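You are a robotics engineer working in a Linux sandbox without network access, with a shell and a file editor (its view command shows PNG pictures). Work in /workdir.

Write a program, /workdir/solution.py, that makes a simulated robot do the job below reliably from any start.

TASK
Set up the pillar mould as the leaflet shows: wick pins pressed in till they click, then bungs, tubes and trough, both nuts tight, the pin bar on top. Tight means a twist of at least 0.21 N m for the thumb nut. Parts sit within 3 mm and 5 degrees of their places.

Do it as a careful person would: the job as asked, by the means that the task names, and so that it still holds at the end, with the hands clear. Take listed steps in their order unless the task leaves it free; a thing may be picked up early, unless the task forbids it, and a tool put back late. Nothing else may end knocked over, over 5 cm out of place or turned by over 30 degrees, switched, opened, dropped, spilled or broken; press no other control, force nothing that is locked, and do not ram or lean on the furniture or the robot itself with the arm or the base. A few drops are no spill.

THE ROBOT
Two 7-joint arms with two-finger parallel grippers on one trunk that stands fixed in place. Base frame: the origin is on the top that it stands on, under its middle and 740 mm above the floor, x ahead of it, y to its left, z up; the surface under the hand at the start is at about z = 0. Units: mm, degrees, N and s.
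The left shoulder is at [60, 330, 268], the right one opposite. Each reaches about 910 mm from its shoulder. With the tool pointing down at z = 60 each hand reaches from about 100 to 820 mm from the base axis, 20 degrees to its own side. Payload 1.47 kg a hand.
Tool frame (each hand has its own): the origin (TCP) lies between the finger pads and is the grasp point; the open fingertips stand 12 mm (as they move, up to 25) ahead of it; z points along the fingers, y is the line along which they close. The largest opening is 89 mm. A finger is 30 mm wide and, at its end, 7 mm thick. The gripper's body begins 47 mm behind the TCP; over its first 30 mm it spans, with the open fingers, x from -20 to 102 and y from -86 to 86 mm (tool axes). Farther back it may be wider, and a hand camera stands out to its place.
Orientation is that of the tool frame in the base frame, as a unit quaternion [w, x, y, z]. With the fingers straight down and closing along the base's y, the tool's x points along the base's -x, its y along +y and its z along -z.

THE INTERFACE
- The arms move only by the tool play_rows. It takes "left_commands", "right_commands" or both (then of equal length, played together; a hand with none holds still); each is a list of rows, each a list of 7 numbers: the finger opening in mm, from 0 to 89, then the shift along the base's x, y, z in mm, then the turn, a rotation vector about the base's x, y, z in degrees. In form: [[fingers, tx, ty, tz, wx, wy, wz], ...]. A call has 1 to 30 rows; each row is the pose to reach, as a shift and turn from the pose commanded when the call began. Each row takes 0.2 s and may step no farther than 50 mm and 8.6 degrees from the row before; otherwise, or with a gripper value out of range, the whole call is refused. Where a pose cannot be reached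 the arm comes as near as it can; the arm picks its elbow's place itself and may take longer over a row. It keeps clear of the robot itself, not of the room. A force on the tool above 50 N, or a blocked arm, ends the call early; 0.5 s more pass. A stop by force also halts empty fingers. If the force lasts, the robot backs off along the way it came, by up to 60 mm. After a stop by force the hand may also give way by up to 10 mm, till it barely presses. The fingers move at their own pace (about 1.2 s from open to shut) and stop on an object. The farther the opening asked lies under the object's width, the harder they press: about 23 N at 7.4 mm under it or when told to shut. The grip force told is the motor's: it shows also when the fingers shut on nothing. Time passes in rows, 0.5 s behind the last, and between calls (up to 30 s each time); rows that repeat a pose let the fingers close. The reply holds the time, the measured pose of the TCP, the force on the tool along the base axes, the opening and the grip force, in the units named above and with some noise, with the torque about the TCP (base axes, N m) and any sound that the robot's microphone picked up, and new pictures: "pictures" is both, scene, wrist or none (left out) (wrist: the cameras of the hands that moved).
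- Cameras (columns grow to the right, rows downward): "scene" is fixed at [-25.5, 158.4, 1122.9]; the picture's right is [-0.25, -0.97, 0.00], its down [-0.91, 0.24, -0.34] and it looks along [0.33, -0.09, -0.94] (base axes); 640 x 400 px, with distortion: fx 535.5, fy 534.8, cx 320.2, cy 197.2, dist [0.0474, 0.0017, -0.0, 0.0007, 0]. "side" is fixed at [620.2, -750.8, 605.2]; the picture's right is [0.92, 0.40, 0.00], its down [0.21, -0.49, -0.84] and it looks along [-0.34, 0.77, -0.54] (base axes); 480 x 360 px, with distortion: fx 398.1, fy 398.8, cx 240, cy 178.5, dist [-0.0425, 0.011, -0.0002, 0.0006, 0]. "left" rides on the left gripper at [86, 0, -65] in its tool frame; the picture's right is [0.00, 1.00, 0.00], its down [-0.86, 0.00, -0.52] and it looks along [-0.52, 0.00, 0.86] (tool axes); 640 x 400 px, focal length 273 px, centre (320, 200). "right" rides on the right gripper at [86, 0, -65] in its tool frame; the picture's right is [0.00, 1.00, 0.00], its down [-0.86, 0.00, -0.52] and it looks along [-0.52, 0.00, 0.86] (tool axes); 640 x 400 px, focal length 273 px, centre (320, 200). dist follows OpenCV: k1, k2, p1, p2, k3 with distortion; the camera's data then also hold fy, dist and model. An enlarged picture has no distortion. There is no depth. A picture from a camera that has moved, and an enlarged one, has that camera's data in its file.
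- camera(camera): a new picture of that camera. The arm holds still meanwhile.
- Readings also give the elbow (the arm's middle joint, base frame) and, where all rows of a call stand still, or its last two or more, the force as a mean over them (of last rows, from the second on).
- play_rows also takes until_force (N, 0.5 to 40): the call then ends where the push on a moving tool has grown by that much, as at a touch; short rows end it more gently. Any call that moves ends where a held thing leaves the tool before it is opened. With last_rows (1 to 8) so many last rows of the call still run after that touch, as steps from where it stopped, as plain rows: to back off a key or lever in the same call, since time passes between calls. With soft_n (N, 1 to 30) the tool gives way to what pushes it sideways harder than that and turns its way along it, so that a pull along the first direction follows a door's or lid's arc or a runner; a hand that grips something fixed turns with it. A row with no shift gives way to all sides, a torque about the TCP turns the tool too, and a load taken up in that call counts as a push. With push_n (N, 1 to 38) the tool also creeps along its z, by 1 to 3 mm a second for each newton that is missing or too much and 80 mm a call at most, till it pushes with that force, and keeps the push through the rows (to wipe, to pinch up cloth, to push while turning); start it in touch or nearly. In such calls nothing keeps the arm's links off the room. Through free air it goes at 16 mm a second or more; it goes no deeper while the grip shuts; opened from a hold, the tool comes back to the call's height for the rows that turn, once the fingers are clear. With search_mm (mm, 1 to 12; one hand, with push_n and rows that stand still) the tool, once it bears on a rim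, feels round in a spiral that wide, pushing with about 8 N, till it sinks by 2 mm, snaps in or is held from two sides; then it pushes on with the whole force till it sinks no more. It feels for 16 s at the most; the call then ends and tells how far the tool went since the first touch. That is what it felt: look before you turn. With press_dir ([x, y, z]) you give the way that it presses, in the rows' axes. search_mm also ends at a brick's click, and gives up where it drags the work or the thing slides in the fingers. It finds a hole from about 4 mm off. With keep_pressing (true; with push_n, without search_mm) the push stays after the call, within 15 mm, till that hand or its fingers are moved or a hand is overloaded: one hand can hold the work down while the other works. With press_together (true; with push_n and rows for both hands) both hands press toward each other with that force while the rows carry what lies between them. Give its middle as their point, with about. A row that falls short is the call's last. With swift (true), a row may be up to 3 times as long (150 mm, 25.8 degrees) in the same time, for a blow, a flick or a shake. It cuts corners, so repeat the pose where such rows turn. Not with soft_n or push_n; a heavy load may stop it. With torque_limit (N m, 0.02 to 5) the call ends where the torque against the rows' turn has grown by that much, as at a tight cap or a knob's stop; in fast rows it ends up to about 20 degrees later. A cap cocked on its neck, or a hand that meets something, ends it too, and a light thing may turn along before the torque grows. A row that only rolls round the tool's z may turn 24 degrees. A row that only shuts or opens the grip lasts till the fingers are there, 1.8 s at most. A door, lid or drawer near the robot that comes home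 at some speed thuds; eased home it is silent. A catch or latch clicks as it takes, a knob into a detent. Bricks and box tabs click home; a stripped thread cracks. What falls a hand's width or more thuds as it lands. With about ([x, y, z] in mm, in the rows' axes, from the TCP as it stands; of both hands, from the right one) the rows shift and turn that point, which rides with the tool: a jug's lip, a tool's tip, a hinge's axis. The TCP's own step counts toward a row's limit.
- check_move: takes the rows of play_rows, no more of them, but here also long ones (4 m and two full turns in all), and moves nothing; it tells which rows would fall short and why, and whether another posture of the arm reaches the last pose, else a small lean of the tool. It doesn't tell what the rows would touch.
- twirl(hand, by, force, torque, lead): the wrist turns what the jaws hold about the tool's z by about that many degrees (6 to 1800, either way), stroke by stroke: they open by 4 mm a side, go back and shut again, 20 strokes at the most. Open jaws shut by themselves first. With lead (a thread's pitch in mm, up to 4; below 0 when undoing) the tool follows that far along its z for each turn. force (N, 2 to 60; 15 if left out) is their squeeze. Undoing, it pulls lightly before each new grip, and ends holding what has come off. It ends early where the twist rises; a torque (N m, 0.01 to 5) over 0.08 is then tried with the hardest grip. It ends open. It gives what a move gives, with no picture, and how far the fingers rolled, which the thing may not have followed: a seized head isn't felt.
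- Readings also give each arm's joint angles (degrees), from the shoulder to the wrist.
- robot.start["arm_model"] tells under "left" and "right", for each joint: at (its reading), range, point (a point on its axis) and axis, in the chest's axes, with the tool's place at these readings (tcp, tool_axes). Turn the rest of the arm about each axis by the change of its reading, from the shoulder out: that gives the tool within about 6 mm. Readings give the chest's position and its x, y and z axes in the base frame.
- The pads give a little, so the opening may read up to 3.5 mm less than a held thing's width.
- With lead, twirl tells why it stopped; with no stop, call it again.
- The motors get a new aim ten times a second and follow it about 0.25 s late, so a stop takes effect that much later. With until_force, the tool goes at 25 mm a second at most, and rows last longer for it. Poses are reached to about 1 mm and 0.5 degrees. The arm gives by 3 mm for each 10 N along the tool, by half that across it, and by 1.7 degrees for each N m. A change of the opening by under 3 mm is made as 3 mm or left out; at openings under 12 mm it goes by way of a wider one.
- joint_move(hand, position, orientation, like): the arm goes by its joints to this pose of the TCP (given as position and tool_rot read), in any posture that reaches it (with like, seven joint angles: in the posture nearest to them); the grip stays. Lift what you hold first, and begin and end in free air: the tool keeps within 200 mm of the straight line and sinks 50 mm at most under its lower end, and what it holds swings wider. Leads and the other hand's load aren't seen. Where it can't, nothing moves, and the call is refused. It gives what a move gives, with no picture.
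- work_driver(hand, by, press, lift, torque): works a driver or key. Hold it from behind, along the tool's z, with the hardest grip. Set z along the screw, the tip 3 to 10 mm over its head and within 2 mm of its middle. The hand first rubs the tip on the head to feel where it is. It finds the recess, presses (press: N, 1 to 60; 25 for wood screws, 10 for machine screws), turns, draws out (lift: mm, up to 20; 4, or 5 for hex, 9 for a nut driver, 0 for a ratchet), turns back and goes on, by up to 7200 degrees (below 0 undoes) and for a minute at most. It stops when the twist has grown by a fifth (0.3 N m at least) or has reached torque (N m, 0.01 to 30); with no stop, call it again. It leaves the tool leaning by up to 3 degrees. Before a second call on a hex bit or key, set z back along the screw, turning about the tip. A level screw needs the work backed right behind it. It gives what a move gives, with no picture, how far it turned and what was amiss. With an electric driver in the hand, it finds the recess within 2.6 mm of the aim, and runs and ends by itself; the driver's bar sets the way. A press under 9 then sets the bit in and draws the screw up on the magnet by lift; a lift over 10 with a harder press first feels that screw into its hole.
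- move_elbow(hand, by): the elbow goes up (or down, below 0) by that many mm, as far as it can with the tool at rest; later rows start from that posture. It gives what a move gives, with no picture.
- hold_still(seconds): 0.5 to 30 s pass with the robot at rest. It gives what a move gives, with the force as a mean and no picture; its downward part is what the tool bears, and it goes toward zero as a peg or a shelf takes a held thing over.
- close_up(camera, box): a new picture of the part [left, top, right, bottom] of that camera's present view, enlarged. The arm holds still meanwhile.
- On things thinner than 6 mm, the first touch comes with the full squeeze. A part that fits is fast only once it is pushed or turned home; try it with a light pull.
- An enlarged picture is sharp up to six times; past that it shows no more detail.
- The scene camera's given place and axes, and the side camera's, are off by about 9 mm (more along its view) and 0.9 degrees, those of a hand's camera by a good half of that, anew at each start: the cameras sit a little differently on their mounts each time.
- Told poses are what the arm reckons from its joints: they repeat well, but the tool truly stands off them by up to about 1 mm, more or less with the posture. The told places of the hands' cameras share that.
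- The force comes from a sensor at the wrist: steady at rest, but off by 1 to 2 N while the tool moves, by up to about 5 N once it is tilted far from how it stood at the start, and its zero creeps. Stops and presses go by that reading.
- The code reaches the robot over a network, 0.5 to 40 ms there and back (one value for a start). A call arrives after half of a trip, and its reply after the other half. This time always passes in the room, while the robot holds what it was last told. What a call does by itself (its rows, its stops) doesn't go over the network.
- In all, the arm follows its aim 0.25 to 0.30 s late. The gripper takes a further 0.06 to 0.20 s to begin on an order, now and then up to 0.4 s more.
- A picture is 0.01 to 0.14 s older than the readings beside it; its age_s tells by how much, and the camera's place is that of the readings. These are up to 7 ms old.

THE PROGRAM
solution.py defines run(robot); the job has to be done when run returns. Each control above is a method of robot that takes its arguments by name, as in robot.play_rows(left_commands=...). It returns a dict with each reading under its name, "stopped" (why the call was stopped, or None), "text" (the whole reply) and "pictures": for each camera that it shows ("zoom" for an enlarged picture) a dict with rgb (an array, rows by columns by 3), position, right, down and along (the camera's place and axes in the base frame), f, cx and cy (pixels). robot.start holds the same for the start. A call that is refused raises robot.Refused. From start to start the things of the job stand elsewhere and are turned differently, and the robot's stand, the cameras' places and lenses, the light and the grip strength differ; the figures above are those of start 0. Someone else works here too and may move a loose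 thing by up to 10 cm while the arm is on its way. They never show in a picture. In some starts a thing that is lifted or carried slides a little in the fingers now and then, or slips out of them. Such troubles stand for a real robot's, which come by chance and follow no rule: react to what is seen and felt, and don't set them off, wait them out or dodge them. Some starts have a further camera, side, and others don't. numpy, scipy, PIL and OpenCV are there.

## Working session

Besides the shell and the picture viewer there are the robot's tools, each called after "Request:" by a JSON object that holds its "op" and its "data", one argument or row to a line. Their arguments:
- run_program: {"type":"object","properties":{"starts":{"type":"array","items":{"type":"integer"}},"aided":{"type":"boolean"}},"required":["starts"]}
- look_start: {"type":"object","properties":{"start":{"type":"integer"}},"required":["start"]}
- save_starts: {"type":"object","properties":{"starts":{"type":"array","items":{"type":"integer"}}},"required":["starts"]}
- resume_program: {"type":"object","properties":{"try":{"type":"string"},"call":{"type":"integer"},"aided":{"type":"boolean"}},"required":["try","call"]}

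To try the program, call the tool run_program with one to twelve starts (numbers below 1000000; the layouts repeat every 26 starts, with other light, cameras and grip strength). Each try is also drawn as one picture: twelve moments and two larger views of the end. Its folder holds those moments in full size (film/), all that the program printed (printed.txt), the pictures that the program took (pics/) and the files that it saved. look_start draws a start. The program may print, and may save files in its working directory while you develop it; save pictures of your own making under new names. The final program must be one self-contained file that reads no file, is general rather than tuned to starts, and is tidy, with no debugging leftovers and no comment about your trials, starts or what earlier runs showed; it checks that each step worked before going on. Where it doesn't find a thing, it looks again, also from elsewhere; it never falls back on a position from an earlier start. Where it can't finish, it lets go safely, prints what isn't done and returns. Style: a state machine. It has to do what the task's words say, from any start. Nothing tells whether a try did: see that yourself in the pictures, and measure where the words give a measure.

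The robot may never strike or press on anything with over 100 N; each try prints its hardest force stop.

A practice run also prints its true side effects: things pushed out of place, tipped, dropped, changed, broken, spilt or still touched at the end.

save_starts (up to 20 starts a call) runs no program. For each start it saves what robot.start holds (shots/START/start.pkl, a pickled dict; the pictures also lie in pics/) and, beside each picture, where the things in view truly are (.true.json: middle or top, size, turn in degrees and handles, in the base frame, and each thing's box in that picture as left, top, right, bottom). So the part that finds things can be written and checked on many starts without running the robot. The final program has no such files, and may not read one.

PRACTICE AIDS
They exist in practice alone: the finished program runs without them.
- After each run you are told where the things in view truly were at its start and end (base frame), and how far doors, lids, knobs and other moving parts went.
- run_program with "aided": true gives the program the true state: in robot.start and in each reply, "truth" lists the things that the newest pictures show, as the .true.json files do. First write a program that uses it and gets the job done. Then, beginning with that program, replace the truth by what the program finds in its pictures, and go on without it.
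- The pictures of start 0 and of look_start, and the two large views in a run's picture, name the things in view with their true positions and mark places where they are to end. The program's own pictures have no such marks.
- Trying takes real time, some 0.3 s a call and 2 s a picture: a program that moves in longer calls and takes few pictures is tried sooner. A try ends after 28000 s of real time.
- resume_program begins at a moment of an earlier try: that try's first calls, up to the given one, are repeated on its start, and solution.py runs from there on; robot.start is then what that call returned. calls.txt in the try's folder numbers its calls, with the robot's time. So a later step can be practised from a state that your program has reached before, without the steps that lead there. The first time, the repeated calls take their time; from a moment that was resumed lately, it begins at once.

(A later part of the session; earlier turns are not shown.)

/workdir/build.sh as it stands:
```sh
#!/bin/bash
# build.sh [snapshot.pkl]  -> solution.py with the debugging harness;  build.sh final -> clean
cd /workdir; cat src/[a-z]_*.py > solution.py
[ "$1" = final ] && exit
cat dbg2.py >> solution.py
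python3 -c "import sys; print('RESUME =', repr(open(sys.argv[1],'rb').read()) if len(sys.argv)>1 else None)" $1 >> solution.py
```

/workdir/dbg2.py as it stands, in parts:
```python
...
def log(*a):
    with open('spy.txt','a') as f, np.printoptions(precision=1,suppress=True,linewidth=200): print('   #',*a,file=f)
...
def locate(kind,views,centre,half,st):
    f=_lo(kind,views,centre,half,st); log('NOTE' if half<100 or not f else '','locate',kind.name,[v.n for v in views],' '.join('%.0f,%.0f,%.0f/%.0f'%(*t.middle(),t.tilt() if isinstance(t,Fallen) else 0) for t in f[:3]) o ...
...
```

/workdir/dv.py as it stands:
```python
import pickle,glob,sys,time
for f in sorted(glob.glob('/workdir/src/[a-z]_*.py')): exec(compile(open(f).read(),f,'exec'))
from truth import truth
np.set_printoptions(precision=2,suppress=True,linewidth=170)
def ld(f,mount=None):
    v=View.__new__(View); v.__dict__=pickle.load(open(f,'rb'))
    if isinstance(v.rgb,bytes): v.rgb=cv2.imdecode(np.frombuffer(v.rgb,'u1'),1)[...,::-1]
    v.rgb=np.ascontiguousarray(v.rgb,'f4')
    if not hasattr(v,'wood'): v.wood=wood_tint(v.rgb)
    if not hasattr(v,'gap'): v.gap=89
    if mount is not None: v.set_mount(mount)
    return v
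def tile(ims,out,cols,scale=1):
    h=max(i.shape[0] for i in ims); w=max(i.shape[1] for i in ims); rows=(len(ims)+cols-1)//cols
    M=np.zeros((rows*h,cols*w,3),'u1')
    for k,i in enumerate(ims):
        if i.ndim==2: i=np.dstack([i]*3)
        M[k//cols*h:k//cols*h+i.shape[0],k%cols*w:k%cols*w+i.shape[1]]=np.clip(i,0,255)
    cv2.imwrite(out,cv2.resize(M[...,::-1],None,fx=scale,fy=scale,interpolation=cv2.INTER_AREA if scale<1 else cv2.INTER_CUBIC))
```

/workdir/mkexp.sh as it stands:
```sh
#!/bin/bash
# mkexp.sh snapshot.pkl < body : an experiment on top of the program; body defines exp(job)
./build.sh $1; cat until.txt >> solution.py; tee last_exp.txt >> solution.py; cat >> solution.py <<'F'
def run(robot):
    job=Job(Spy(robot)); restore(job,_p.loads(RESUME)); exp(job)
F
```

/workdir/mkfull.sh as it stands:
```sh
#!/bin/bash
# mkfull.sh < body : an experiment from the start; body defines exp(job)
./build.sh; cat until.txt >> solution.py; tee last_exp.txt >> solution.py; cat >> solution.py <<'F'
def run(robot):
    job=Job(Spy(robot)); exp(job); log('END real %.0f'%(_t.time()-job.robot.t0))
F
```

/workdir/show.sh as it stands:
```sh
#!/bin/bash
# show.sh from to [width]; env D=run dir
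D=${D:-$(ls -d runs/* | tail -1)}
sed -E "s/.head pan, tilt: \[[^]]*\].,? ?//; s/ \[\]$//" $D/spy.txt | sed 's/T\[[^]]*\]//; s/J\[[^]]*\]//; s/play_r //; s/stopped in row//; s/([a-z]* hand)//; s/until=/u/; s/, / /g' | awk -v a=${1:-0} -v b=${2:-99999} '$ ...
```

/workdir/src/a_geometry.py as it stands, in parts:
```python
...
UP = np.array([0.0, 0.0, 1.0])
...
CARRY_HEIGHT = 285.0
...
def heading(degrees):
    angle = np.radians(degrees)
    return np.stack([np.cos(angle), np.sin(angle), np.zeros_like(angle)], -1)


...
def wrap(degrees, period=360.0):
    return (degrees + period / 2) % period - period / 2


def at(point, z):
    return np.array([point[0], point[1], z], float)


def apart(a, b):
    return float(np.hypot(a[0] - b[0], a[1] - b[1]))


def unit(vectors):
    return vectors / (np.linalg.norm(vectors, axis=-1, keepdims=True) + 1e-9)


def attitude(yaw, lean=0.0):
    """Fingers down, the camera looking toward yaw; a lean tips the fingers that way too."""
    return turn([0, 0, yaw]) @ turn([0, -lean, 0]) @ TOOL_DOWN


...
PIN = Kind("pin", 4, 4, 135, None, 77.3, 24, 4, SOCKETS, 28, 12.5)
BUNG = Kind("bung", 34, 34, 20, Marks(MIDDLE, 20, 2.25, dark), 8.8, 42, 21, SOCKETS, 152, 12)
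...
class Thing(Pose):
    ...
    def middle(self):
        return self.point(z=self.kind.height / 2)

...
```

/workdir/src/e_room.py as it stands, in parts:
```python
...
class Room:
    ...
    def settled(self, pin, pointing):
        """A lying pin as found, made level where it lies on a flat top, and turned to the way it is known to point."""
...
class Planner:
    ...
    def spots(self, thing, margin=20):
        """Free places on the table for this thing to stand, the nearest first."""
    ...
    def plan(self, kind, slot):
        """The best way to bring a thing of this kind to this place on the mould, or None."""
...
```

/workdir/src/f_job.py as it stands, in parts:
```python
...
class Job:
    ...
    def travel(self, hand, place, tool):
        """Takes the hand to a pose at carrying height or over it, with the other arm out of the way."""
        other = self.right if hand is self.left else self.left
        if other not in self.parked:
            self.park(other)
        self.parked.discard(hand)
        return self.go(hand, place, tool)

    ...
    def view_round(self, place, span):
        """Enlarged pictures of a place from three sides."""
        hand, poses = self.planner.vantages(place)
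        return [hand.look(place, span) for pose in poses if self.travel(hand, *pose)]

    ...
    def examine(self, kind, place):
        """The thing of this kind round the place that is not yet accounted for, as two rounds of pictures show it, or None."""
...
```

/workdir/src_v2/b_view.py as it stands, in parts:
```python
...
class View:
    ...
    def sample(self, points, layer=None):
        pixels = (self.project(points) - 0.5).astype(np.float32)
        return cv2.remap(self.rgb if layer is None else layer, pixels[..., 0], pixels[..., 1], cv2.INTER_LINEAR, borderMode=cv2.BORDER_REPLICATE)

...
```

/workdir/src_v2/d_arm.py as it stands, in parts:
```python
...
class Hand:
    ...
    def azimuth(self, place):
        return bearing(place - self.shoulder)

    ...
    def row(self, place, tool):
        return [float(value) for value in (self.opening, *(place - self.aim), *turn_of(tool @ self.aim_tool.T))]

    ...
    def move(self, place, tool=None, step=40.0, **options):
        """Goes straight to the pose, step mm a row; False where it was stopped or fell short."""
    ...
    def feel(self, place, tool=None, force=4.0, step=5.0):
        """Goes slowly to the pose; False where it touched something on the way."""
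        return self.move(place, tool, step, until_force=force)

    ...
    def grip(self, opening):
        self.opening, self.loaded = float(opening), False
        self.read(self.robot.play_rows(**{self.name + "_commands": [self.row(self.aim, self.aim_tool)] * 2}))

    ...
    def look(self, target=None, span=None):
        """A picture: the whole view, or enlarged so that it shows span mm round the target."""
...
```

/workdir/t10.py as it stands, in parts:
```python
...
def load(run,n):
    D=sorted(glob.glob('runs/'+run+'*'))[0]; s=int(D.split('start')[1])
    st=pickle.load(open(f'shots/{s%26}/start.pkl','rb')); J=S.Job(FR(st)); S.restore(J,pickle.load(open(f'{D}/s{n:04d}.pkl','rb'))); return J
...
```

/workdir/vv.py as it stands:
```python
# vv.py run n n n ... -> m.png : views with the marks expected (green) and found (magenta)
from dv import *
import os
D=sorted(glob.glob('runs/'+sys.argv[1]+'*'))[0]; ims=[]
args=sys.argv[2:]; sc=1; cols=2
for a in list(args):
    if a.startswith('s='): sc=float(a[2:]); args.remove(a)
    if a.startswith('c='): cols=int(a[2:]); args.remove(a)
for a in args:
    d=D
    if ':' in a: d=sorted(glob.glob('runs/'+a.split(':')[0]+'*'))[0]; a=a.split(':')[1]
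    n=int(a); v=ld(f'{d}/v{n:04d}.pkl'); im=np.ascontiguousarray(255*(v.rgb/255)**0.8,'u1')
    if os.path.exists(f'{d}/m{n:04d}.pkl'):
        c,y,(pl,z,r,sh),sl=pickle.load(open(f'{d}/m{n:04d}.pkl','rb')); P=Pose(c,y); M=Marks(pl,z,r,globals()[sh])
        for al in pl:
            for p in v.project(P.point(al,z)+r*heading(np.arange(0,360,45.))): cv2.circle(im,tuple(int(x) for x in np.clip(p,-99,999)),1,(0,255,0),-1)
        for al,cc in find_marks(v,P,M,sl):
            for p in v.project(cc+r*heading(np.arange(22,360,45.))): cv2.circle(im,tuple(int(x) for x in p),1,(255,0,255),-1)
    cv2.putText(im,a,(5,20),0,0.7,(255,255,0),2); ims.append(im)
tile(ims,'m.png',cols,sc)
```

```bash
cd /workdir && D=runs/041_start64 ./show.sh 60 360 160 | grep -v -E 'joint_|hold_s|locate' | grep -E 'PLAN|u3|g[0-9]\.[0-9] |LEFT|left the' | cut -c1-220; python3 vv.py 041 39 134 c=2
```

```text
   # PLAN pin -100.0 right (379.1 -36.7 18 -38.5) lean 0 yaw -38 2 room 10.0 spot (153.3 44.0 18 2.5) real 226 Rescue end 0
74 r u3 t700.8 [431.9 -78.2 41.2] F[-0.4 -0.1 -0.2]  g17.9  [' 14 : TOUCH']
75 r t702.3 [433.4 -77.0 44.8] F[0.5 -0.4 2.2]  g0.0 
   # PLAN pin -100.0 right (384.6 -31.7 18 -38.8) lean 0 yaw 141 182 room 10.0 spot (153.3 44.0 18 2.5) real 320 Rescue end 0
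102 r u3 t778.2 [437.1 -73.8 41.4] F[-0.3 0.1 -0.1]  g17.9  [' 14 : TOUCH']
103 r t779.5 [438.6 -72.6 45.2] F[-0.4 -0.1 1.3]  g0.0 
   # PLAN pin -100.0 right (386.2 -29.9 35 -35.2) lean 8 yaw 145 322 room 10.0 spot (476.9 -159.9 18 142.5) real 401 Rescue end -6
130 r u3 t854.4 [413.7 -49.0 42.8] F[0.1 0.4 0.8]  g17.9 
131 r t855.9 [413.3 -49.1 42.6] F[0.0 0.1 -0.4]  g3.9 
132 r t857.0 [413.5 -49.0 72.6] F[-0.1 -0.1 -1.0]  g3.9 
133 r t858.9 [412.9 -49.1 285.6] F[-0.2 0.2 -0.6]  g3.9 
137 r u4.0 t870.9 [452.9 -142.1 137.9] F[-0.3 0.2 -0.7]  g3.9 
138 r u4.0 t874.7 [452.6 -141.1 60.0] F[-0.1 0.0 -0.8]  g3.7 
139 r u2.5 t878.2 [453.0 -141.1 34.7] F[-0.3 0.0 0.1]  g3.7  [' 14 : TOUCH']
   # PLAN pin -100.0 right (477.5 -158.5 18 142.8) lean -55 yaw 143 180 room 5.0 spot None real 514 Rescue end 35
167 r u3 t948.0 [386.1 -89.1 31.1] F[-0.2 -0.1 -0.6]  g17.9 
168 r t949.5 [386.1 -89.1 31.0] F[-0.2 0.0 -0.6]  g3.9 
169 r t950.6 [386.2 -89.9 61.1] F[-0.3 -0.1 -0.6]  g3.9 
170 r t952.4 [385.9 -89.3 285.3] F[-0.3 0.3 -0.5]  g3.9 
173 r u4.0 t960.5 [336.5 -7.8 189.6] F[-0.2 0.1 -0.9]  g3.9 
175 r t961.4 [336.6 -7.8 189.9] F[-0.2 0.3 -0.8]  g3.9 
176 r u4.0 t963.9 [336.9 -8.3 142.4] F[-0.2 0.1 -1.0]  g3.9 
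177 r u3 t966.6 [337.2 -8.0 127.2] F[-0.4 0.3 0.1]  g3.9  [' 10 : TOUCH']
178 r push_=7 press=[0 0 -1] t967.9 [337.3 -7.9 127.1] F[-1.5 0.0 6.6]  g3.9 
179 r push_=12 press=[0 0 -1] t969.3 [337.5 -7.5 127.2] F[-1.3 0.1 10.8]  g3.9 
180 r push_=15 press=[0 0 -1] t970.6 [336.7 -7.9 126.1] F[-3.7 -0.3 15.4]  g3.9  ['heard: snap']
   # PLAN pin -100.0 left (298.8 176.8 2 77.8) lean 15 yaw 258 198 room 2.2 spot (183.3 327.8 30 17.5) real 569 Rescue end 15
192 l u3 t998.3 [322.9 285.7 28.2] F[-1.0 -0.5 1.0]  g17.9  [' 14 : TOUCH']
193 l t1000.5 [324.0 285.6 30.8] F[-1.1 -1.2 2.2]  g0.0  [' 2 : the held thing left the tool; the commanded pose is now the measured one']
   # PLAN pin -100.0 left (295.0 221.7 8 29.1) lean 0 yaw 29 182 room 10.0 spot (285.6 107.9 18 182.5) real 651 Rescue end 2
220 l u3 t1068.1 [353.4 253.7 26.6] F[-0.9 -0.8 0.5]  g17.9 
221 l t1069.6 [354.6 253.4 30.2] F[-1.9 -0.9 8.7]  g0.0 
   # PLAN pin -100.0 left (309.3 172.2 2 78.7) lean -15 yaw 79 152 room 5.3 spot (280.6 15.8 18 152.5) real 727 Rescue end -15
248 l u3 t1134.1 [331.1 281.2 28.3] F[-1.3 -0.8 0.5]  g17.9  [' 14 : TOUCH']
249 l t1136.0 [332.3 281.2 31.0] F[-1.5 -1.1 1.7]  g0.0  [' 2 : the held thing left the tool; the commanded pose is now the measured one']
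   # PLAN pin -100.0 right (308.4 222.7 7 29.5) lean 0 yaw 30 182 room 10.0 spot (285.6 107.9 18 182.5) real 815 Rescue end 2
279 r u3 t1211.7 [366.3 256.1 26.6] F[-0.3 0.3 -0.7]  g17.9 
280 r t1213.2 [366.6 256.7 28.1] F[-0.1 0.4 1.8]  g0.0 
   # PLAN pin -100.0 left (305.4 182.1 2 73.5) lean 0 yaw 74 182 room 10.0 spot (285.6 107.9 18 182.5) real 922 Rescue end 0
310 l u3 t1292.8 [339.4 294.8 25.2] F[-1.0 -0.6 0.0]  g17.9  [' 14 : TOUCH']
311 l t1295.0 [340.6 294.9 28.0] F[-0.9 -0.6 1.2]  g0.0  [' 2 : the held thing left the tool; the commanded pose is now the measured one']
   # PLAN pin -100.0 left (321.0 219.6 2 34.2) lean 0 yaw 34 182 room 10.0 spot (285.6 107.9 18 182.5) real 1010 Rescue end 0
338 l u3 t1361.5 [376.9 257.4 25.2] F[-0.9 -0.7 0.5]  g17.9  [' 14 : TOUCH']
339 l t1363.7 [377.6 257.4 28.0] F[-1.4 -0.6 2.1]  g0.0  [' 2 : the held thing left the tool; the commanded pose is now the measured one']
```

View /workdir/m.png

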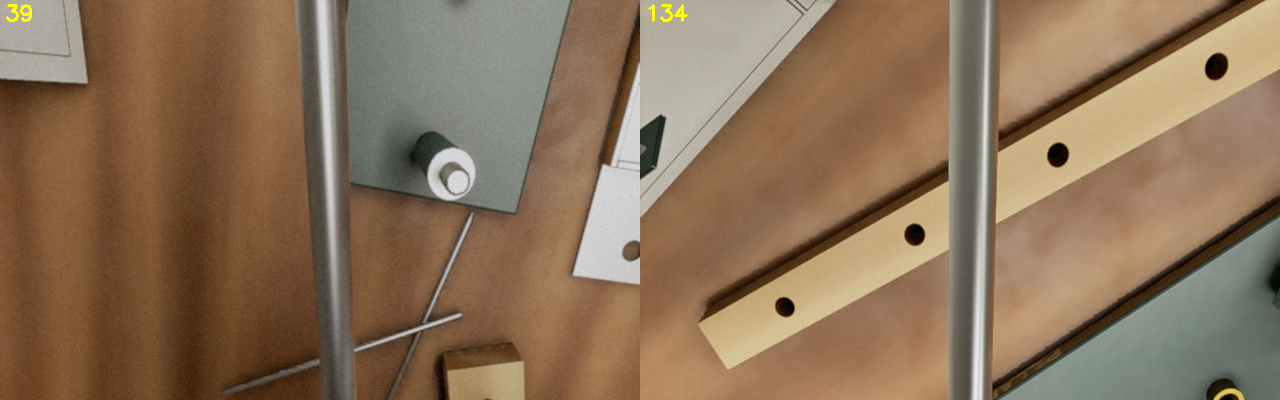

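```bash
cd /workdir && cat truth.py dv.py | head -70; python3 - <<'F'
import json,glob
d=json.load(open('shots/0/pics/000_left.true.json')) if glob.glob('shots/0/pics/000_left.true.json') else None
print(glob.glob('shots/0/*'), glob.glob('shots/0/pics/*')[:10])
if d: print([t for t in (d if isinstance(d,list) else d.get('things',[]))][:30])
F
ls runs/038_start30 | grep '^s0' | head -5; ./brief.sh 038_start30 | head -8
```

```text
import json,glob
def truth(s):
    T={}
    for f in glob.glob(f'/workdir/shots/{s%26}/pics/*.true.json'):
        for t in json.load(open(f))['things']: T[(t['name'],tuple(t['centre']))]=t
    o={}
    for t in T.values(): o.setdefault(t['name'].split()[-1],[]).append(t)
    return o
if __name__=='__main__':
    for s in range(26):
        o=truth(s)
        if s==1: print(o['nut'])
        print(s,' '.join(f"{n}:"+''.join('(%d %d%s)'%(*t['centre'][:2],' %d'%t['yaw'] if n in('base','bar','trough') else '') for t in (v[:1] if n=='pin' else v)) for n,v in sorted(o.items())))
import pickle,glob,sys,time
for f in sorted(glob.glob('/workdir/src/[a-z]_*.py')): exec(compile(open(f).read(),f,'exec'))
from truth import truth
np.set_printoptions(precision=2,suppress=True,linewidth=170)
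def ld(f,mount=None):
    v=View.__new__(View); v.__dict__=pickle.load(open(f,'rb'))
    if isinstance(v.rgb,bytes): v.rgb=cv2.imdecode(np.frombuffer(v.rgb,'u1'),1)[...,::-1]
    v.rgb=np.ascontiguousarray(v.rgb,'f4')
    if not hasattr(v,'wood'): v.wood=wood_tint(v.rgb)
    if not hasattr(v,'gap'): v.gap=89
    if mount is not None: v.set_mount(mount)
    return v
def tile(ims,out,cols,scale=1):
    h=max(i.shape[0] for i in ims); w=max(i.shape[1] for i in ims); rows=(len(ims)+cols-1)//cols
    M=np.zeros((rows*h,cols*w,3),'u1')
    for k,i in enumerate(ims):
        if i.ndim==2: i=np.dstack([i]*3)
        M[k//cols*h:k//cols*h+i.shape[0],k%cols*w:k%cols*w+i.shape[1]]=np.clip(i,0,255)
    cv2.imwrite(out,cv2.resize(M[...,::-1],None,fx=scale,fy=scale,interpolation=cv2.INTER_AREA if scale<1 else cv2.INTER_CUBIC))
['shots/0/start.pkl', 'shots/0/pics'] ['shots/0/pics/000_scene.png', 'shots/0/pics/000_left.json', 'shots/0/pics/000_left.png', 'shots/0/pics/000_side.true.json', 'shots/0/pics/000_scene.json', 'shots/0/pics/000_scene.true.json', 'shots/0/pics/000_right.true.json', 'shots/0/pics/000_right.png', 'shots/0/pics/000_left.true.json', 'shots/0/pics/000_side.json']
[{'name': 'mould base', 'centre': [340.0, 82.0, 63.0], 'size': [360.0, 90.0, 126.0], 'yaw': -94.0, 'tilt': 0, 'foot_top_z': [0.0, 126.0], 'box': [0, 3, 359, 107]}, {'name': 'bung', 'centre': [264.0, 533.0, 10.0], 'size': [34.0, 34.0, 20.0], 'yaw': 72.0, 'tilt': 0, 'foot_top_z': [0.0, 20.0], 'box': [574, 0, 604, 8]}, {'name': 'mould tube', 'centre': [315.0, -405.0, 45.0], 'size': [32.0, 32.0, 90.0], 'yaw': -96.0, 'tilt': 0, 'foot_top_z': [0.0, 90.0]}, {'name': 'bung', 'centre': [337.0, 425.0, 10.0], 'size': [34.0, 34.0, 20.0], 'yaw': 102.0, 'tilt': 0, 'foot_top_z': [0.0, 20.0], 'box': [465, 45, 496, 74]}, {'name':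 'mould tube', 'centre': [531.0, -176.0, 45.0], 'size': [32.0, 32.0, 90.0], 'yaw': -14.0, 'tilt': 0, 'foot_top_z': [0.0, 90.0], 'box': [21, 178, 93, 227]}, {'name': 'bung', 'centre': [438.0, 458.0, 10.0], 'size': [34.0, 34.0, 20.0], 'yaw': -154.0, 'tilt': 0, 'foot_top_z': [0.0, 20.0], 'box': [468, 124, 495, 147]}, {'name': 'mould tube', 'centre': [197.0, -265.0, 45.0], 'size': [32.0, 32.0, 90.0], 'yaw': -142.0, 'tilt': 0, 'foot_top_z': [0.0, 90.0]}, {'name': 'bung', 'centre': [170.0, 273.0, 10.0], 'size': [34.0, 34.0, 20.0], 'yaw': -113.0, 'tilt': 0, 'foot_top_z': [0.0, 20.0]}, {'name': 'mould tube', 'centre': [410.0, -234.0, 45.0], 'size': [32.0, 32.0, 90.0], 'yaw': -179.0, 'tilt': 0, 'foot_top_z': [0.0, 90.0], 'box': [0, 101, 19, 127]}, {'name': 'bung', 'centre': [340.0, 361.0, 10.0], 'size': [34.0, 34.0, 20.0], 'yaw': 47.0, 'tilt': 0, 'foot_top_z': [0.0, 20.0], 'box': [416, 47, 445, 76]}, {'name': 'mould tube', 'centre': [439.0, -97.0, 45.0], 'size': [32.0, 32.0, 90.0], 'yaw': -166.0, 'tilt': 0, 'foot_top_z': [0.0, 90.0], 'box': [45, 121, 121, 167]}, {'name': 'pouring trough', 'centre': [195.0, 10.0, 8.0], 'size': [350.0, 52.0, 16.0], 'yaw': -100.0, 'tilt': 0, 'foot_top_z': [0.0, 16.0]}, {'name': 'pin bar', 'centre': [466.0, 124.0, 8.0], 'size': [260.0, 18.0, 16.0], 'yaw': 91.0, 'tilt': 0, 'foot_top_z': [0.0, 16.0], 'box': [169, 145, 344, 161]}, {'name': 'wick pin', 'centre': [227.0, 405.0, 74.0], 'size': [4.0, 4.0, 135.0], 'yaw': 93.0, 'tilt': 2, 'foot_top_z': [6.0, 141.0]}, {'name': 'wick pin', 'centre': [230.0, 364.0, 74.0], 'size': [4.0, 4.0, 135.0], 'yaw': 93.0, 'tilt': 2, 'foot_top_z': [6.0, 141.0]}, {'name': 'wick pin', 'centre': [235.0, 323.0, 74.0], 'size': [4.0, 4.0, 135.0], 'yaw': 93.0, 'tilt': 2, 'foot_top_z': [6.0, 141.0]}]
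s0059.pkl
s0064.pkl
s0070.pkl
s0072.pkl
s0078.pkl
== 038_start30
59: pin -100 r (116 100) lean-15 T115.7 ppp SNAP@84
87: pin -50 l (136 136) lean15 T116.0 ppp SNAP@114
117: pin 0 l (204 236) lean-15 T122.4 T122.9 T114.2 {out 102.2} T115.5 ppp SNAP@152
155: pin 50 l (183 203) lean-30 T116.4 ppp SNAP@180
183: pin 100 l (159 169) lean-30 [approach->choose]
188: pin 100 l (208 251) lean-15 [approach->choose]
194: pin 100 l (161 171) lean-30 [approach->choose]
```

```bash
cd /workdir && ./mkfull.sh <<'E'
def exp(job):
    R=job.room; state=job.survey
    while state!=job.carry and state!=job.set_down: state=state()
    hand=job.hand
    spot=next(s for s in job.planner.spots(Thing(hand.shoulder+380*heading(0),0,BUNG),85) if 250<apart(s.centre,hand.shoulder)<520)
    yaw=hand.azimuth(spot.centre)+180; tool=attitude(yaw,job.plan.lean-45)
    held=tool@job.hold.centre
    place=spot.centre+60*unit(at(held,0))-held
    job.travel(hand,at(place,CARRY_HEIGHT),tool); hand.feel(place+20*UP); hand.feel(place-5*UP,force=2,step=2); hand.grip(30); hand.move(at(hand.aim,CARRY_HEIGHT))
    pin=R.settled(job.examine(PIN,spot.centre),np.zeros(3)); log('NOTE pin',pin.middle(),pin.yaw)
    yaw=pin.yaw if abs(wrap(pin.yaw-yaw))<90 else pin.yaw+180
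    tool=attitude(yaw); mid=pin.middle()
    job.travel(hand,at(mid,CARRY_HEIGHT),tool); hand.grip(24); hand.move(at(mid,70))
    for op,pre in [(3,0),(0,2.5),(3,2.5),(2,1.2),(0,0),(3,0),(3,1.2),(0,4),(2,0),(3,1.2),(0,2.5),(3,0)]:
        r=job.robot.camera(camera=hand.name)
        t=min((t for t in r['truth'] if 'pin' in t['name'] and 'bar' not in t['name']),key=lambda t:apart(t['centre'],mid)) if isinstance(r['truth'],list) else None
        log('NOTE',t); 
        if t: mid=np.array(t['centre'])
        hand.move(at(mid,45)); hand.feel(at(mid,32)); hand.feel(at(mid,22),force=3,step=2)
        if pre: hand.move(hand.aim-pre*UP)
        hand.grip(op); g=hand.gap; z=hand.place[2]
        hand.move(hand.aim+25*UP,step=10); hand.move(hand.aim+100*UP); hand.move(hand.aim-100*UP)
        log('NOTE variant',op,pre,'gap',g,hand.gap,'z',z)
        if hand.gap>3.4: hand.feel(at(hand.aim,22),force=2.5,step=2)
        hand.grip(24); hand.move(at(hand.aim,70))
E
```

```text
(no output)
```

Request:
{"op": "run_program", "data": {
  "starts": [0],
  "aided": true
}}

```text
start 0: the program crashed; ended at 132 s after 80 calls; force stops 0; side effects: pm pin5 is still touched; picture: runs/042_start0/film.png
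truly, at the start (base frame, mm): mould base middle [340.0, 82.0, 63.0], turned -94.0 degrees; bung middle [264.0, 533.0, 10.0], turned 72.0 degrees; mould tube middle [315.0, -405.0, 45.0], turned -96.0 degrees; bung middle [337.0, 425.0, 10.0], turned 102.0 degrees; mould tube middle [531.0, -176.0, 45.0], turned -14.0 degrees; bung middle [438.0, 458.0, 10.0], turned -154.0 degrees; mould tube middle [197.0, -265.0, 45.0], turned -142.0 degrees; bung middle [170.0, 273.0, 10.0], turned -113.0 degrees; mould tube middle [410.0, -234.0, 45.0], turned -179.0 degrees; bung middle [340.0, 361.0, 10.0], turned 47.0 degrees; mould tube middle [439.0, -97.0, 45.0], turned -166.0 degrees; pouring trough middle [195.0, 10.0, 8.0], turned -100.0 degrees; pin bar middle [466.0, 124.0, 8.0], turned 91.0 degrees; wick pin middle [227.0, 405.0, 74.0], turned 93.0 degrees; wick pin middle [230.0, 364.0, 74.0], turned 93.0 degrees; wick pin middle [235.0, 323.0, 74.0], turned 93.0 degrees
truly, at the end (base frame, mm): mould base middle [340.0, 82.0, 63.0], turned -94.0 degrees; bung middle [264.0, 533.0, 10.0], turned 72.0 degrees; mould tube middle [315.0, -405.0, 45.0], turned -96.0 degrees; bung middle [337.0, 425.0, 10.0], turned 102.0 degrees; mould tube middle [531.0, -176.0, 45.0], turned -14.0 degrees; bung middle [438.0, 458.0, 10.0], turned -154.0 degrees; mould tube middle [197.0, -265.0, 45.0], turned -142.0 degrees; bung middle [170.0, 273.0, 10.0], turned -113.0 degrees; mould tube middle [410.0, -234.0, 45.0], turned -179.0 degrees; bung middle [340.0, 361.0, 10.0], turned 47.0 degrees; mould tube middle [439.0, -97.0, 45.0], turned -166.0 degrees; pouring trough middle [195.0, 10.0, 8.0], turned -100.0 degrees; pin bar middle [466.0, 124.0, 8.0], turned 91.0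 degrees; wick pin middle [227.0, 405.0, 74.0], turned 94.0 degrees; wick pin middle [230.0, 364.0, 74.0], turned 94.0 degrees; wick pin middle [235.0, 323.0, 74.0], turned 94.0 degrees
Traceback (most recent call last):
  File "solution.py", line 2060, in run
    job=Job(Spy(robot)); exp(job); log('END real %.0f'%(_t.time()-job.robot.t0))
                         ~~~^^^^^
  File "solution.py", line 2038, in exp
    spot=next(s for s in job.planner.spots(Thing(hand.shoulder+380*heading(0),0,BUNG),85) if 250<apart(s.centre,hand.shoulder)<520)
StopIteration
```

```bash
cd /workdir && sed -i 's/^    spot=next(s for s.*/    spot=Pose(np.array([400.,600,0]))/' last_exp.txt && cp last_exp.txt /tmp/e.txt && ./mkfull.sh < /tmp/e.txt
```

```text
(no output)
```

Request:
{"op": "run_program", "data": {
  "starts": [0],
  "aided": true
}}

```text
start 0: the program ran to its end; ended at 383 s after 256 calls; force stops 0; side effects: pm pin1 is still touched; picture: runs/043_start0/film.png
truly, at the start (base frame, mm): mould base middle [340.0, 82.0, 63.0], turned -94.0 degrees; bung middle [264.0, 533.0, 10.0], turned 72.0 degrees; mould tube middle [315.0, -405.0, 45.0], turned -96.0 degrees; bung middle [337.0, 425.0, 10.0], turned 102.0 degrees; mould tube middle [531.0, -176.0, 45.0], turned -14.0 degrees; bung middle [438.0, 458.0, 10.0], turned -154.0 degrees; mould tube middle [197.0, -265.0, 45.0], turned -142.0 degrees; bung middle [170.0, 273.0, 10.0], turned -113.0 degrees; mould tube middle [410.0, -234.0, 45.0], turned -179.0 degrees; bung middle [340.0, 361.0, 10.0], turned 47.0 degrees; mould tube middle [439.0, -97.0, 45.0], turned -166.0 degrees; pouring trough middle [195.0, 10.0, 8.0], turned -100.0 degrees; pin bar middle [466.0, 124.0,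 8.0], turned 91.0 degrees; wick pin middle [227.0, 405.0, 74.0], turned 93.0 degrees; wick pin middle [230.0, 364.0, 74.0], turned 93.0 degrees; wick pin middle [235.0, 323.0, 74.0], turned 93.0 degrees
truly, at the end (base frame, mm): mould base middle [340.0, 82.0, 63.0], turned -94.0 degrees; bung middle [264.0, 533.0, 10.0], turned 72.0 degrees; mould tube middle [315.0, -405.0, 45.0], turned -96.0 degrees; bung middle [337.0, 425.0, 10.0], turned 102.0 degrees; mould tube middle [531.0, -176.0, 45.0], turned -14.0 degrees; bung middle [438.0, 458.0, 10.0], turned -154.0 degrees; mould tube middle [197.0, -265.0, 45.0], turned -142.0 degrees; bung middle [160.0, 271.0, 10.0], turned -115.0 degrees; mould tube middle [410.0, -234.0, 45.0], turned -179.0 degrees; bung middle [340.0, 361.0, 10.0], turned 47.0 degrees; mould tube middle [439.0, -97.0, 45.0], turned -166.0 degrees; pouring trough middle [195.0, -4.0, 8.0], turned -101.0 degrees; pin bar middle [466.0, 124.0, 8.0], turned 91.0 degrees; wick pin middle [184.0, 346.0, 78.0], turned 114.0 degrees; wick pin middle [190.0, 308.0, 73.0], turned 96.0 degrees; wick pin middle [197.0, 276.0, 73.0], turned 96.0 degrees
```

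```bash
cd /workdir; grep NOTE runs/043_start0/spy.txt | cut -c1-220
```

```text
   # NOTE locate pin [104, 107, 112] 395,598,2/90
   # NOTE pin [394.7 597.9   2. ] 37.29801174783515
   # NOTE {'name': 'wick pin', 'centre': [227.0, 405.0, 74.0], 'size': [4.0, 4.0, 135.0], 'yaw': 94.0, 'tilt': 2, 'foot_top_z': [6.0, 141.0]}
   # NOTE variant 3 0 gap 4.1 4.1 z 46.3
   # NOTE {'name': 'wick pin', 'centre': [214.0, 389.0, 73.0], 'size': [4.0, 4.0, 135.0], 'yaw': 97.0, 'tilt': 3, 'foot_top_z': [6.0, 141.0]}
   # NOTE variant 0 2.5 gap 0.0 0.0 z 54.2
   # NOTE {'name': 'wick pin', 'centre': [205.0, 378.0, 73.0], 'size': [4.0, 4.0, 135.0], 'yaw': 97.0, 'tilt': 5, 'foot_top_z': [6.0, 141.0]}
   # NOTE variant 3 2.5 gap 3.6 4.1 z 54.8
   # NOTE {'name': 'wick pin', 'centre': [196.0, 373.0, 73.0], 'size': [4.0, 4.0, 135.0], 'yaw': 95.0, 'tilt': 5, 'foot_top_z': [6.0, 141.0]}
   # NOTE variant 2 1.2 gap 4.1 4.1 z 54.9
   # NOTE {'name': 'wick pin', 'centre': [196.0, 371.0, 73.0], 'size': [4.0, 4.0, 135.0], 'yaw': 95.0, 'tilt': 5, 'foot_top_z': [6.0, 141.0]}
   # NOTE variant 0 0 gap 4.1 4.1 z 55.4
   # NOTE {'name': 'wick pin', 'centre': [196.0, 369.0, 73.0], 'size': [4.0, 4.0, 135.0], 'yaw': 92.0, 'tilt': 5, 'foot_top_z': [6.0, 141.0]}
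   # NOTE variant 3 0 gap 4.1 3.6 z 57.1
   # NOTE {'name': 'wick pin', 'centre': [192.0, 364.0, 73.0], 'size': [4.0, 4.0, 135.0], 'yaw': 110.0, 'tilt': 5, 'foot_top_z': [6.0, 141.0]}
   # NOTE variant 3 1.2 gap 3.6 3.6 z 55.6
   # NOTE {'name': 'wick pin', 'centre': [192.0, 361.0, 74.0], 'size': [4.0, 4.0, 135.0], 'yaw': 111.0, 'tilt': 5, 'foot_top_z': [6.0, 141.0]}
   # NOTE variant 0 4 gap 4.1 4.1 z 55.5
   # NOTE {'name': 'wick pin', 'centre': [190.0, 358.0, 73.0], 'size': [4.0, 4.0, 135.0], 'yaw': 111.0, 'tilt': 5, 'foot_top_z': [6.0, 141.0]}
   # NOTE variant 2 0 gap 4.1 3.6 z 57.5
   # NOTE {'name': 'wick pin', 'centre': [189.0, 355.0, 79.0], 'size': [4.0, 4.0, 135.0], 'yaw': 111.0, 'tilt': 7, 'foot_top_z': [12.0, 146.0]}
   # NOTE variant 3 1.2 gap 4.1 4.1 z 56.8
   # NOTE {'name': 'wick pin', 'centre': [188.0, 352.0, 79.0], 'size': [4.0, 4.0, 135.0], 'yaw': 111.0, 'tilt': 8, 'foot_top_z': [12.0, 146.0]}
   # NOTE variant 0 2.5 gap 4.1 4.1 z 56.1
   # NOTE {'name': 'wick pin', 'centre': [186.0, 349.0, 78.0], 'size': [4.0, 4.0, 135.0], 'yaw': 107.0, 'tilt': 7, 'foot_top_z': [10.0, 145.0]}
   # NOTE variant 3 0 gap 4.1 4.1 z 57.8
```

```bash
cd /workdir && ls runs/043_start0/s0*.pkl | tail -2; sed -n 110,114p runs/043_start0/calls.txt | cut -c1-100; ./mkexp.sh $(ls runs/043_start0/s0*.pkl | tail -1) <<'E'
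def exp(job):
    R=job.room; hand=job.left; job.parked={job.right}
    mid=np.array([394.7,597.9,2.]); pyaw=37.3
    for op,pre in [(3,0),(0,2.5),(3,2.5),(2,1.2),(0,0),(3,0),(3,1.2),(0,4),(2,0),(3,1.2),(0,2.5),(3,0)]:
        yaw=pyaw if abs(wrap(pyaw-hand.azimuth(mid)-180))<90 else pyaw+180
        tool=attitude(yaw)
        if hand.aim[2]>100: job.travel(hand,at(mid,CARRY_HEIGHT),tool); hand.grip(24); hand.move(at(mid,70))
        hand.move(at(mid,45)); hand.feel(at(mid,32)); hand.feel(at(mid,22),force=3,step=2)
        if pre: hand.move(hand.aim-pre*UP)
        hand.grip(op); g=hand.gap; z=hand.place[2]
        hand.move(hand.aim+25*UP,step=10); hand.move(hand.aim+100*UP); hand.move(hand.aim-100*UP)
        log('NOTE variant',op,pre,'gap',g,hand.gap,'z',z); ok=hand.gap>3.4
        if ok:
            hand.look(hand.place+tool@[67,0,23],20); hand.feel(at(hand.aim,22),force=2.5,step=2)
        hand.grip(24); hand.move(at(hand.aim,70))
        if not ok:
            pin=locate(PIN,job.view_round(mid,101),mid,45,1.0)[0]; mid,pyaw=pin.middle(),pin.yaw; log('NOTE',mid,pyaw)
E
```

```text
runs/043_start0/s0078.pkl
runs/043_start0/s0080.pkl
110 200.3 s joint_move
111 201.3 s hold_still
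112 201.4 s close_up
113 212.2 s joint_move
114 213.2 s hold_still
```

Request:
{"op": "resume_program", "data": {
  "try": "runs/043_start0",
  "call": 112
}}

```text
start 0: the program ran to its end; ended at 465 s after 177 calls; force stops 0; side effects: none; picture: runs/044_start0/film.png
truly, at the start (base frame, mm): mould base middle [340.0, 82.0, 63.0], turned -94.0 degrees; bung middle [264.0, 533.0, 10.0], turned 72.0 degrees; mould tube middle [315.0, -405.0, 45.0], turned -96.0 degrees; bung middle [337.0, 425.0, 10.0], turned 102.0 degrees; mould tube middle [531.0, -176.0, 45.0], turned -14.0 degrees; bung middle [438.0, 458.0, 10.0], turned -154.0 degrees; mould tube middle [197.0, -265.0, 45.0], turned -142.0 degrees; bung middle [170.0, 273.0, 10.0], turned -113.0 degrees; mould tube middle [410.0, -234.0, 45.0], turned -179.0 degrees; bung middle [340.0, 361.0, 10.0], turned 47.0 degrees; mould tube middle [439.0, -97.0, 45.0], turned -166.0 degrees; pouring trough middle [195.0, 10.0, 8.0], turned -100.0 degrees; pin bar middle [466.0, 124.0, 8.0], turned 91.0 degrees; wick pin middle [227.0, 405.0, 74.0], turned 93.0 degrees; wick pin middle [230.0, 364.0, 74.0], turned 93.0 degrees; wick pin middle [235.0, 323.0, 74.0], turned 93.0 degrees
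truly, at the end (base frame, mm): mould base middle [340.0, 82.0, 63.0], turned -94.0 degrees; bung middle [264.0, 533.0, 10.0], turned 72.0 degrees; mould tube middle [315.0, -405.0, 45.0], turned -96.0 degrees; bung middle [337.0, 425.0, 10.0], turned 102.0 degrees; mould tube middle [531.0, -176.0, 45.0], turned -14.0 degrees; bung middle [438.0, 458.0, 10.0], turned -154.0 degrees; mould tube middle [197.0, -265.0, 45.0], turned -142.0 degrees; bung middle [170.0, 273.0, 10.0], turned -113.0 degrees; mould tube middle [410.0, -234.0, 45.0], turned -179.0 degrees; bung middle [340.0, 361.0, 10.0], turned 47.0 degrees; mould tube middle [439.0, -97.0, 45.0], turned -166.0 degrees; pouring trough middle [195.0, 10.0, 8.0], turned -100.0 degrees; pin bar middle [466.0, 124.0, 8.0], turned 91.0 degrees; wick pin middle [227.0, 405.0, 74.0], turned 94.0 degrees; wick pin middle [230.0, 364.0, 74.0], turned 94.0 degrees; wick pin middle [235.0, 323.0, 74.0], turned 94.0 degrees
```

```bash
cd /workdir; grep NOTE runs/044_start0/spy.txt | cut -c1-220
```

```text
   # NOTE variant 3 0 gap 4.1 4.1 z 25.2
   # NOTE variant 0 2.5 gap 4.1 3.6 z 24.3
   # NOTE variant 3 2.5 gap 4.1 3.6 z 24.5
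   # NOTE variant 2 1.2 gap 3.6 3.6 z 24.7
   # NOTE variant 0 0 gap 0.0 0.0 z 27.9
   # NOTE locate pin [66, 69, 74] 390,596,2/90
   # NOTE [390.3 596.    2. ] 37.11732258583574
   # NOTE variant 3 0 gap 0.0 4.1 z 27.6
   # NOTE variant 3 1.2 gap 3.6 3.6 z 24.5
   # NOTE variant 0 4 gap 4.1 3.6 z 24.7
   # NOTE variant 2 0 gap 0.0 1.9 z 27.7
   # NOTE locate pin [128, 131, 136] 390,596,2/90
   # NOTE [389.7 595.5   2.2] 37.057138027286584
   # NOTE variant 3 1.2 gap 3.6 3.6 z 24.6
   # NOTE variant 0 2.5 gap 3.6 4.1 z 24.5
   # NOTE variant 3 0 gap 4.1 4.1 z 25.2
```

```bash
cd /workdir && ls runs/044_start0/ | grep '^v' | tr '\n' ' '; python3 vv.py 044 $(ls runs/044_start0/ | grep '^v' | sed 's/v0*//;s/.pkl//' | sed -n '1p;2p;5p;6p') c=2
```

```text
v0014.pkl v0026.pkl v0038.pkl v0050.pkl v0066.pkl v0069.pkl v0074.pkl v0088.pkl v0100.pkl v0112.pkl v0128.pkl v0131.pkl v0136.pkl v0151.pkl v0163.pkl v0174.pkl 
```

View /workdir/m.png

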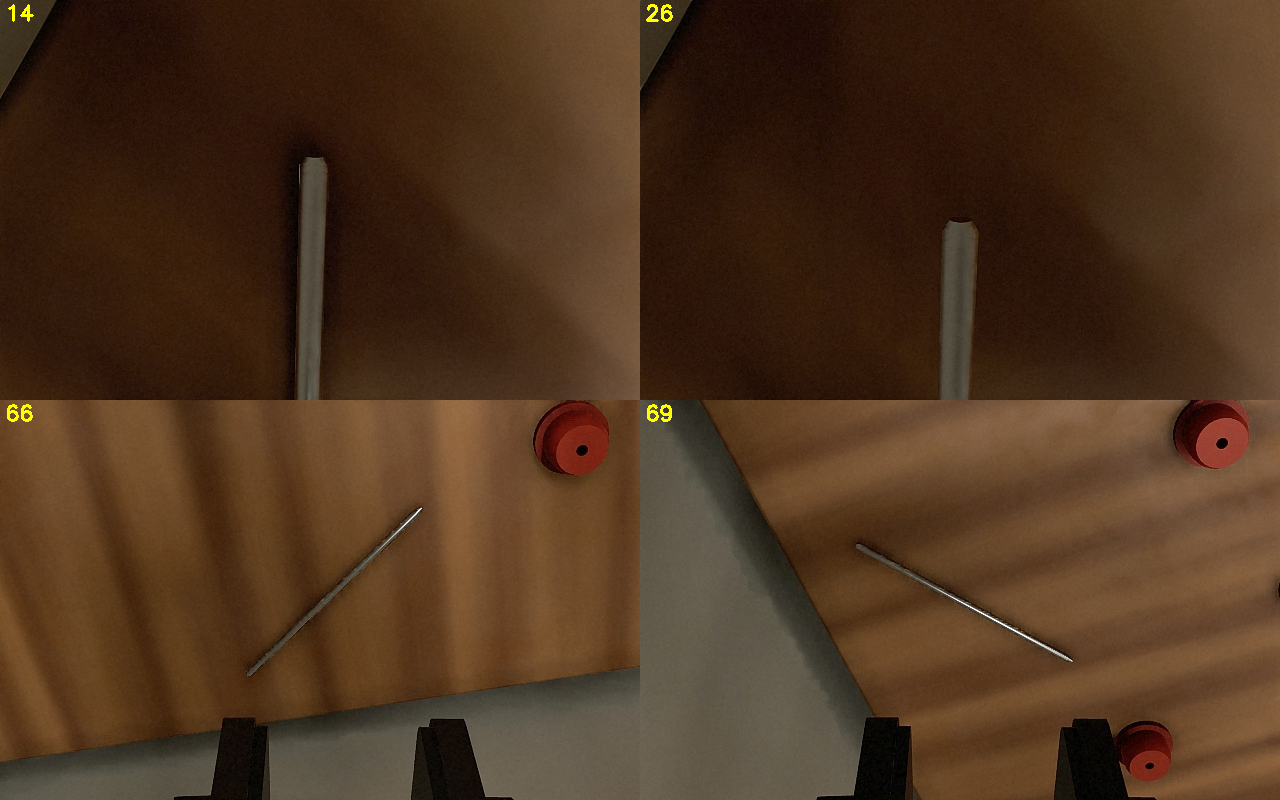

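```bash
cd /workdir && cat > t38.py <<'F'
from dv import *
import re,os
cases=[]
if os.path.exists('pincases.pkl'): cases=pickle.load(open('pincases.pkl','rb'))
else:
    for D in ['runs/041_start64','runs/043_start0','runs/044_start0']:
        for l in open(D+'/spy.txt'):
            m=re.match(r'\s+# NOTE locate pin \[(.*)\] (-?\d+),(-?\d+),(\d+)',l)
            if m:
                ns=[int(x) for x in m.group(1).split(',')]; vs=[ld(f'{D}/v{n:04d}.pkl') for n in ns]
                c=np.array([float(x) for x in m.groups()[1:]])
                for p in locate(PIN,vs,c,45)[:2]: cases.append((D,ns,p.centre,p.axis))
    pickle.dump(cases,open('pincases.pkl','wb'))
def strip(v,end,out):
    across=unit(np.cross(out,end-v.place)); s=np.arange(-16,8,.125); t=np.arange(-5,5.01,.125)
    return v.sample(end+s[:,None,None]*out+t[None,:,None]*across)
ims=[]
for D,ns,c,a in cases[::2][:12]:
    vs=[ld(f'{D}/v{n:04d}.pkl') for n in ns]; row=[]
    for end,out in ((c,-a),(c+135*a,a)):
        for v in vs: row.append(255*(strip(v,end,out)/255)**.7)
        row.append(np.zeros((192,6,3)))
    ims.append(np.hstack(row))
tile(ims,'m.png',3)
print(len(cases))
F
timeout 550 python3 t38.py
```

```text
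21
```

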